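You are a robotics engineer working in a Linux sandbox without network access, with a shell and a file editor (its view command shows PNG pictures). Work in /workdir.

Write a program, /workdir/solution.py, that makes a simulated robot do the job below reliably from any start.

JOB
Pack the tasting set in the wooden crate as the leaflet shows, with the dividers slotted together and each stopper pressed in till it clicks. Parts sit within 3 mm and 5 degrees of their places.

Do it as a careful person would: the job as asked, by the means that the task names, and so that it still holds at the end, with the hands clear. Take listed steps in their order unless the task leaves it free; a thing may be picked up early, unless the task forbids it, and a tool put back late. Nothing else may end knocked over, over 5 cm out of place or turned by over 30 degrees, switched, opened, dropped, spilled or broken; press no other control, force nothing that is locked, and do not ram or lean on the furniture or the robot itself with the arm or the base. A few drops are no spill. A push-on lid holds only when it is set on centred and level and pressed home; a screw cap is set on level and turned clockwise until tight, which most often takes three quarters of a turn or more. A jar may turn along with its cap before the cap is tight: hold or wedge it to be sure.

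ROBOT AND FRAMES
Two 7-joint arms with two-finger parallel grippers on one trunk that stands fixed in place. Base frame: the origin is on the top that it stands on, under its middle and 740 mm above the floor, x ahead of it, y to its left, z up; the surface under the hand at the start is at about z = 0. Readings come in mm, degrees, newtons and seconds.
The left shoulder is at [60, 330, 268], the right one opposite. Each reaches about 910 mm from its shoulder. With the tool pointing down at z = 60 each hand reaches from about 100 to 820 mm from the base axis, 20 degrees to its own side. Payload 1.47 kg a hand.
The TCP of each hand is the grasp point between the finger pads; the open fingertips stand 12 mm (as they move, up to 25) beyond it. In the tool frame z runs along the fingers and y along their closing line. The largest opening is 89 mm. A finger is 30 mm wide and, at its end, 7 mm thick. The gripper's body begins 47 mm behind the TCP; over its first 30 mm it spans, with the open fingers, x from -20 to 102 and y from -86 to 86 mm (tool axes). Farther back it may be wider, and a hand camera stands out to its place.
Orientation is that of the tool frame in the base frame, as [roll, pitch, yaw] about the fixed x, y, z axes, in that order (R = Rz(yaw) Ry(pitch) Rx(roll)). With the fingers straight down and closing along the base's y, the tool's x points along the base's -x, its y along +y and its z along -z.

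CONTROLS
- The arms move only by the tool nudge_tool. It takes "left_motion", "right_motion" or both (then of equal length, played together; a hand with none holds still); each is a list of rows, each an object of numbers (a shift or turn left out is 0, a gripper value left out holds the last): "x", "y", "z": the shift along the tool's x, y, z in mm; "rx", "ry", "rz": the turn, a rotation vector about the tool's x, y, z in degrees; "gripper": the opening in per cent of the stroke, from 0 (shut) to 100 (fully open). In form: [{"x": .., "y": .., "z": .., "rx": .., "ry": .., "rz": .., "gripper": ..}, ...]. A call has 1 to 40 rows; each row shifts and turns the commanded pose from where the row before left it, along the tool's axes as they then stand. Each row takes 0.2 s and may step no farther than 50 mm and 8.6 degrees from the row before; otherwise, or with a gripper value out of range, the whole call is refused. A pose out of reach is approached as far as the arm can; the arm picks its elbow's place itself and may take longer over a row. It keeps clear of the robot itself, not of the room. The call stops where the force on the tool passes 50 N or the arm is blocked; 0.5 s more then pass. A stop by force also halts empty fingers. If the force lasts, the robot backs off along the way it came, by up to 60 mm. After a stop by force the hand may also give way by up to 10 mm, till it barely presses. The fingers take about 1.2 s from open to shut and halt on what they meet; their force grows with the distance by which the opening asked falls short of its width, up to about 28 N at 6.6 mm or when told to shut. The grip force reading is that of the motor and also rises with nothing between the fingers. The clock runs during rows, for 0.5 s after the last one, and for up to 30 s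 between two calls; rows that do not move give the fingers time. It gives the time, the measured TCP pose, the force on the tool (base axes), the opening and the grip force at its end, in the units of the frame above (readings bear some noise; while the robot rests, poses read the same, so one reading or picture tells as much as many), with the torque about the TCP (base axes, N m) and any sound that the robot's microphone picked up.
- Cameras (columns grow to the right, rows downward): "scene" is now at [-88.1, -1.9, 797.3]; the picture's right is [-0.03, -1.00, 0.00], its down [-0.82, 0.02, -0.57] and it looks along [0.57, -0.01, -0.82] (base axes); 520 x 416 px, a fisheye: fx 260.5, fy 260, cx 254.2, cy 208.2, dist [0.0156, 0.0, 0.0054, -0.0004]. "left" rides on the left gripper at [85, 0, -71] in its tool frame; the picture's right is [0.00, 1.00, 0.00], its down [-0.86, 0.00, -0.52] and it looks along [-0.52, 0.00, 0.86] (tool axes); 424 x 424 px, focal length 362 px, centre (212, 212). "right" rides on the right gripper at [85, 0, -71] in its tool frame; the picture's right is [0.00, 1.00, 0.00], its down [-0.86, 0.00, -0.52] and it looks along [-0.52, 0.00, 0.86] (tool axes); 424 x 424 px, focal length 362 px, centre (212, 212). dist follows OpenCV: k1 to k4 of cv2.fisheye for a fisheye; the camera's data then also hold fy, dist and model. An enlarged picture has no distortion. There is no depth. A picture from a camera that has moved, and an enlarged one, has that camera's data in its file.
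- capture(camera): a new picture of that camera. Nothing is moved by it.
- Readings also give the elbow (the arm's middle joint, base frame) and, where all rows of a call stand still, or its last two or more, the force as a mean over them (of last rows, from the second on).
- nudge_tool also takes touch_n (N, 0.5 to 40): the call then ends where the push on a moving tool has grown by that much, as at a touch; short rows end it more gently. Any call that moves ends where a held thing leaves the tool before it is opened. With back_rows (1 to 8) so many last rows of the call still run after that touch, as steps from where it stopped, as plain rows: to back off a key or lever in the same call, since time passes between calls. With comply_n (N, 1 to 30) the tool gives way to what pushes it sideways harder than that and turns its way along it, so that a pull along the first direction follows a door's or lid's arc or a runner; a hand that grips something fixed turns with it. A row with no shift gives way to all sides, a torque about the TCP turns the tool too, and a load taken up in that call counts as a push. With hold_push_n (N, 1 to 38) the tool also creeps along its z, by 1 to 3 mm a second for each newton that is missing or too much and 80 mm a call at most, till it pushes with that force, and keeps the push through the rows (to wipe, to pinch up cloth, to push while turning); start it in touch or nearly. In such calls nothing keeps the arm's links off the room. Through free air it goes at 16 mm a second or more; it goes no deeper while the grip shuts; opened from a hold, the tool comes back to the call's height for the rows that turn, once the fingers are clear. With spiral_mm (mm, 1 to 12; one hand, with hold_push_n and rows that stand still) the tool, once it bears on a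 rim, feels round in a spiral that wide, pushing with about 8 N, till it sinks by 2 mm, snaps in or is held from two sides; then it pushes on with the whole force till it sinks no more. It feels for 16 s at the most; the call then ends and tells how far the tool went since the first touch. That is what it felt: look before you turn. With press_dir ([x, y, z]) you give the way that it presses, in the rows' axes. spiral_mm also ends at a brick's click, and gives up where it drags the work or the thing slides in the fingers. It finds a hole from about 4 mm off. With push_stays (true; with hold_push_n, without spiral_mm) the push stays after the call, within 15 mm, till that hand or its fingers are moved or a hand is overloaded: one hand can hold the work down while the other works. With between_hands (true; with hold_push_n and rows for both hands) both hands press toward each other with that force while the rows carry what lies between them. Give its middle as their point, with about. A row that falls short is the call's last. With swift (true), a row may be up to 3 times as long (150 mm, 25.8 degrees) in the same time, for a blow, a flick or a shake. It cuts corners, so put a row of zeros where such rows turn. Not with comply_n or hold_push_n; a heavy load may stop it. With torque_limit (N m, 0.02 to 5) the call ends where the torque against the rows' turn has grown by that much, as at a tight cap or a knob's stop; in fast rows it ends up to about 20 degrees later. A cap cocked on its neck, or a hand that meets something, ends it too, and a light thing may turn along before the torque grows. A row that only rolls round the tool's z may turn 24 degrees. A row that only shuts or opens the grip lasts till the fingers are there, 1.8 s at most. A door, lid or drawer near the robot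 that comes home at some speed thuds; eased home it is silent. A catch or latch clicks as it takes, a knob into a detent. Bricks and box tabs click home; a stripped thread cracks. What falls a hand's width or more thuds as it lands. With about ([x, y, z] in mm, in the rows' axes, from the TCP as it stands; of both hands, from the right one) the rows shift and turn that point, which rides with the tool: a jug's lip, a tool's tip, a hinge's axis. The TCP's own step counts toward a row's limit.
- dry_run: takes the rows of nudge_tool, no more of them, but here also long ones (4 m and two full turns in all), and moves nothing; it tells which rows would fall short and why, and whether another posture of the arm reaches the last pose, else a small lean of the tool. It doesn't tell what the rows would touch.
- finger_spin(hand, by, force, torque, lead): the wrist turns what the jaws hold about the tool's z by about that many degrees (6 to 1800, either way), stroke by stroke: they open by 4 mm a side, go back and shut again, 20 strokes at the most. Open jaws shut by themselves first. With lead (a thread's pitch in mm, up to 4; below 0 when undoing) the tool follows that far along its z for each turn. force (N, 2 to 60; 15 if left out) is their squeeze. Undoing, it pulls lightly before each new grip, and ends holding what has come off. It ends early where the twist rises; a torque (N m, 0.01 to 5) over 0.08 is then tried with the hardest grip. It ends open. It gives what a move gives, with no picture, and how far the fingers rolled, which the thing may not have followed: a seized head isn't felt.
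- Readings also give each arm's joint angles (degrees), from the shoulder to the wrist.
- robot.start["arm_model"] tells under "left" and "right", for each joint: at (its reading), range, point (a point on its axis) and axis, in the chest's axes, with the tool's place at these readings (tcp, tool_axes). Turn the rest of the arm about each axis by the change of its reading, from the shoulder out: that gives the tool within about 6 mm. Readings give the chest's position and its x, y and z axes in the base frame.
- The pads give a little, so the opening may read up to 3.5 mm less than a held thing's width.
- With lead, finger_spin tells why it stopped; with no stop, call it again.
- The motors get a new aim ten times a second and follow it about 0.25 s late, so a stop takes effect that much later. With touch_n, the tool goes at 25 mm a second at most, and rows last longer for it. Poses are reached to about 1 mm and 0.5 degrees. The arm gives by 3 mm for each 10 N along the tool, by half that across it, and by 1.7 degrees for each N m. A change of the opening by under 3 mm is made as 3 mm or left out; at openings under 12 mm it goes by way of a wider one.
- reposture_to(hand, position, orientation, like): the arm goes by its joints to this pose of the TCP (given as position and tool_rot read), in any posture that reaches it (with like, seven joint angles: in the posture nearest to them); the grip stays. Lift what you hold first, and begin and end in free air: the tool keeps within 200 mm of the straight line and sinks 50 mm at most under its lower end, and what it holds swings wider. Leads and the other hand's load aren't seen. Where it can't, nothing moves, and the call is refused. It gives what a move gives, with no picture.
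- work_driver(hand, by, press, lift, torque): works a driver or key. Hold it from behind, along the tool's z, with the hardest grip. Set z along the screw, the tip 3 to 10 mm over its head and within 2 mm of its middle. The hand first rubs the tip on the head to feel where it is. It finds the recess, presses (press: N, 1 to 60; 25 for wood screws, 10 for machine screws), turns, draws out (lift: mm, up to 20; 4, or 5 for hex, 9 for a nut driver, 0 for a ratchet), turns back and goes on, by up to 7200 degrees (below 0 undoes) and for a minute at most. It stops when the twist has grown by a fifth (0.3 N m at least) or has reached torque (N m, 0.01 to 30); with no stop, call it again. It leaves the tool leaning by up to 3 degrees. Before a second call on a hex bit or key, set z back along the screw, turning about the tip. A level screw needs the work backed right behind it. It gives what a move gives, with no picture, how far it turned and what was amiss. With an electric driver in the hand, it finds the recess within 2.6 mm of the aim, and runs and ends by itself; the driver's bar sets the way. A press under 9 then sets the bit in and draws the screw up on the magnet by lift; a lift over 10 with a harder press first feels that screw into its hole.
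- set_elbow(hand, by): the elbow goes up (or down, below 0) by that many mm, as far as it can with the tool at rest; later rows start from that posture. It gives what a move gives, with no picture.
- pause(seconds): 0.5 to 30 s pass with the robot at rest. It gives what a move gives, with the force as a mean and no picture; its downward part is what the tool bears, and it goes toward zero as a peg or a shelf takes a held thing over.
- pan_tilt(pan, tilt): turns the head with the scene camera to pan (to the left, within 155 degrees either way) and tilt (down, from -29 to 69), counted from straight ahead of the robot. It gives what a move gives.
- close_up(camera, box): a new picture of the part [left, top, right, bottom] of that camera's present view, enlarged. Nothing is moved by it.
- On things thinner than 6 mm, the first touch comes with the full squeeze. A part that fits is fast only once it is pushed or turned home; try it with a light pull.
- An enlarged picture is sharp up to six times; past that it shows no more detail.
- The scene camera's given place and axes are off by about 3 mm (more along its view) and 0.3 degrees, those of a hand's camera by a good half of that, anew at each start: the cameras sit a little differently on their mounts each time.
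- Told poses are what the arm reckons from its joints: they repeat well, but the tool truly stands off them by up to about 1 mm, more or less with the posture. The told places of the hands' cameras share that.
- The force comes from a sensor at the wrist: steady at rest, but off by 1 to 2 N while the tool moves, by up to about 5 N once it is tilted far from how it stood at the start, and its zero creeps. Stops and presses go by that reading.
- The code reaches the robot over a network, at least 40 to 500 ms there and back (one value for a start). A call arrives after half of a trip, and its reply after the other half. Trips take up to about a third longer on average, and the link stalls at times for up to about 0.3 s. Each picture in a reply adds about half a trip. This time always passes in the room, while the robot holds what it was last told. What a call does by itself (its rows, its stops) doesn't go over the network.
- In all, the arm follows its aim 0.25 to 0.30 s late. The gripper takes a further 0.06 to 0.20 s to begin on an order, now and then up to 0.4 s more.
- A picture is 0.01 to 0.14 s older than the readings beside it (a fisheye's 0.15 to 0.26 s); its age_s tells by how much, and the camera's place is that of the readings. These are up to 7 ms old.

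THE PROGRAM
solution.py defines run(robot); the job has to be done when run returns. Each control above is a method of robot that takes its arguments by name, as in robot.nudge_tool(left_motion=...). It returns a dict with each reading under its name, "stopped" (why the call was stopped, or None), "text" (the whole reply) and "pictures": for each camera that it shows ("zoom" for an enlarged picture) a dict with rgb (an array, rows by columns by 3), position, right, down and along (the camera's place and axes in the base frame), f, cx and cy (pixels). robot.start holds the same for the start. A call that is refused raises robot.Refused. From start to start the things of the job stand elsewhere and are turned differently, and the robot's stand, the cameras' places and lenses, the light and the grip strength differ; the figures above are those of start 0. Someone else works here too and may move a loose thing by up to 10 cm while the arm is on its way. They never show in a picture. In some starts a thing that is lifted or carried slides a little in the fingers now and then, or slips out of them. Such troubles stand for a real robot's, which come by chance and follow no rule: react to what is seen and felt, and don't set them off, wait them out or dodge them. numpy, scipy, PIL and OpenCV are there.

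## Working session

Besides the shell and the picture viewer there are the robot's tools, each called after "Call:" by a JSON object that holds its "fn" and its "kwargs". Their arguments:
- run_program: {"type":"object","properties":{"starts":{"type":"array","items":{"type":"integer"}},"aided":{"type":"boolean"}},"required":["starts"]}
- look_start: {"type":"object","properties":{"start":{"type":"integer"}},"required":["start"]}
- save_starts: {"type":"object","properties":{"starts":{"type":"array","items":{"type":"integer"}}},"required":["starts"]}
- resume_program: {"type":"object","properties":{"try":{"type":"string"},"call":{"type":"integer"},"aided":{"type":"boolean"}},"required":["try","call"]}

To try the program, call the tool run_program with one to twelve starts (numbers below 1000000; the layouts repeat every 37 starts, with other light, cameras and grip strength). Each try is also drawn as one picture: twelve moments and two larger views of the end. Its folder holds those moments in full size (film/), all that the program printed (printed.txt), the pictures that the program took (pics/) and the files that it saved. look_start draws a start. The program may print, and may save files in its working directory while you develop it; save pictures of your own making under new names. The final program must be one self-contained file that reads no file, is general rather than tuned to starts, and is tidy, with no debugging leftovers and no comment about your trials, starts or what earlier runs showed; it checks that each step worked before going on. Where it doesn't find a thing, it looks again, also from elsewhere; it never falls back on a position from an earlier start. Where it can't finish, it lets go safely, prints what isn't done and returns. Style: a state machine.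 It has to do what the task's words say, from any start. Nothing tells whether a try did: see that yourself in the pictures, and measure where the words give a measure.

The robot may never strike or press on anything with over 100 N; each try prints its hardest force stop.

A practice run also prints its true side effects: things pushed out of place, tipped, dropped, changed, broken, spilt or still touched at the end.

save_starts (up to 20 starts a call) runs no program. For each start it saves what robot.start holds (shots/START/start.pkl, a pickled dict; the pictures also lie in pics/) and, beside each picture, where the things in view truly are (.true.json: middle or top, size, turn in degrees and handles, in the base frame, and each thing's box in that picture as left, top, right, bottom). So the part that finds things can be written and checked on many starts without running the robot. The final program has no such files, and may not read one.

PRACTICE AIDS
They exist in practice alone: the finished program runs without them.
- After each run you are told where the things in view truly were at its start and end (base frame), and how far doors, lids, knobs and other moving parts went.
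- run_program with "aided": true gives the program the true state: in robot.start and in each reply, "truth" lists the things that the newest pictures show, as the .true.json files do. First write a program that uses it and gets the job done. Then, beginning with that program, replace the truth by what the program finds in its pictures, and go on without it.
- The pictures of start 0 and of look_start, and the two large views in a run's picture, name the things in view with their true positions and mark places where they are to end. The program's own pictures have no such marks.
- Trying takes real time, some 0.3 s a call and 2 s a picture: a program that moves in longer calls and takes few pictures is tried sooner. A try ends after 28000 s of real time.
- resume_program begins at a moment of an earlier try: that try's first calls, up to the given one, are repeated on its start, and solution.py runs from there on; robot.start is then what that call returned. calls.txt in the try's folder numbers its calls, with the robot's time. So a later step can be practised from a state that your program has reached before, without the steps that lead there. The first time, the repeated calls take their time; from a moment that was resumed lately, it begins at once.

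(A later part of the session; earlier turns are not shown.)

View /workdir/tmp/m.png

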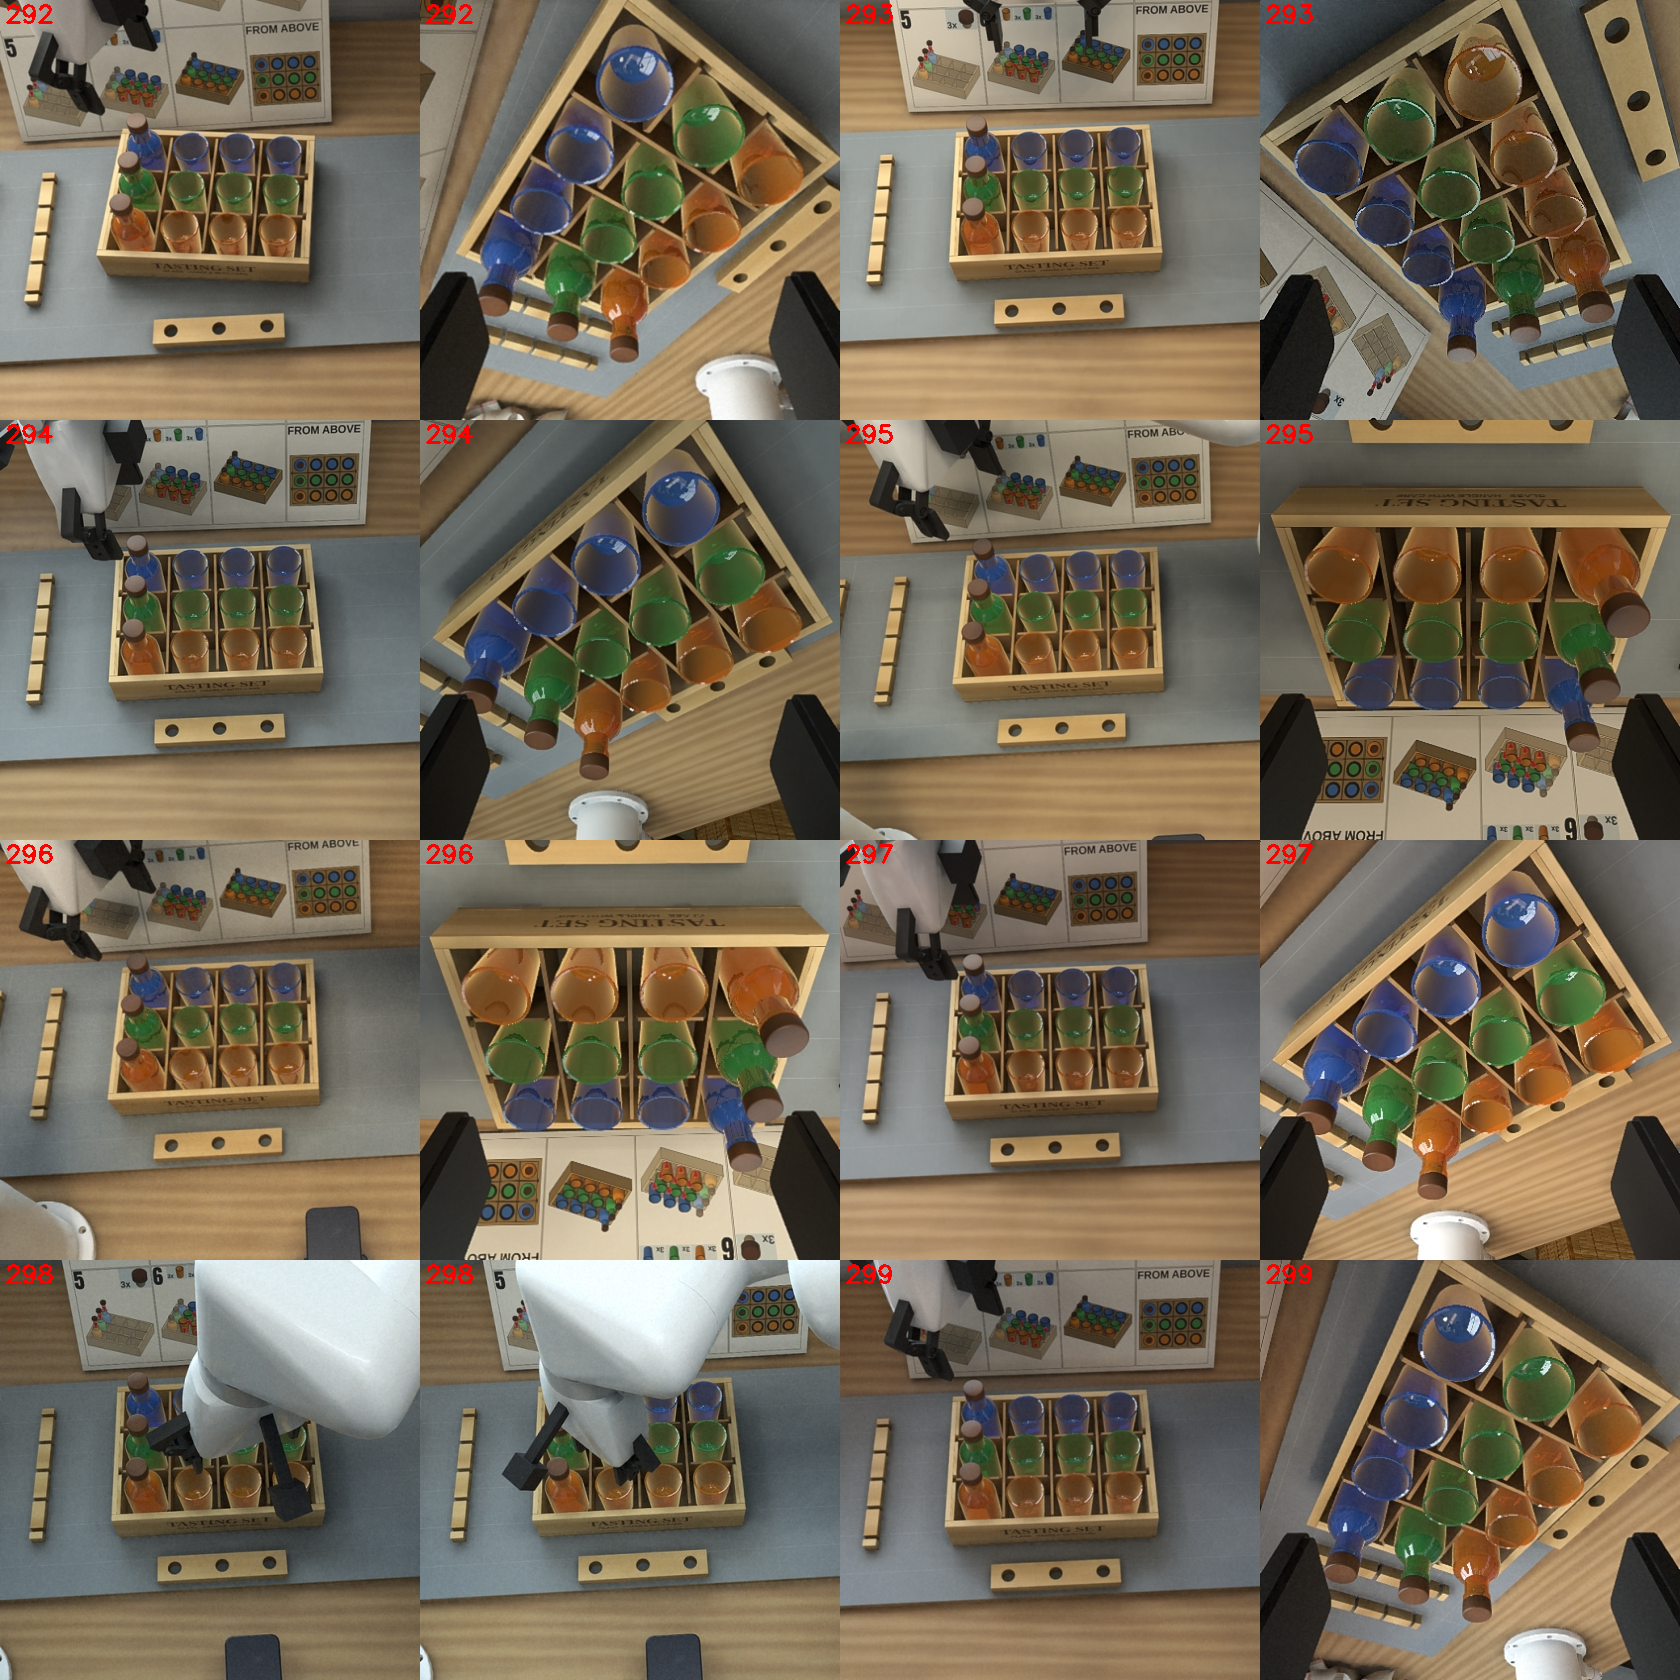

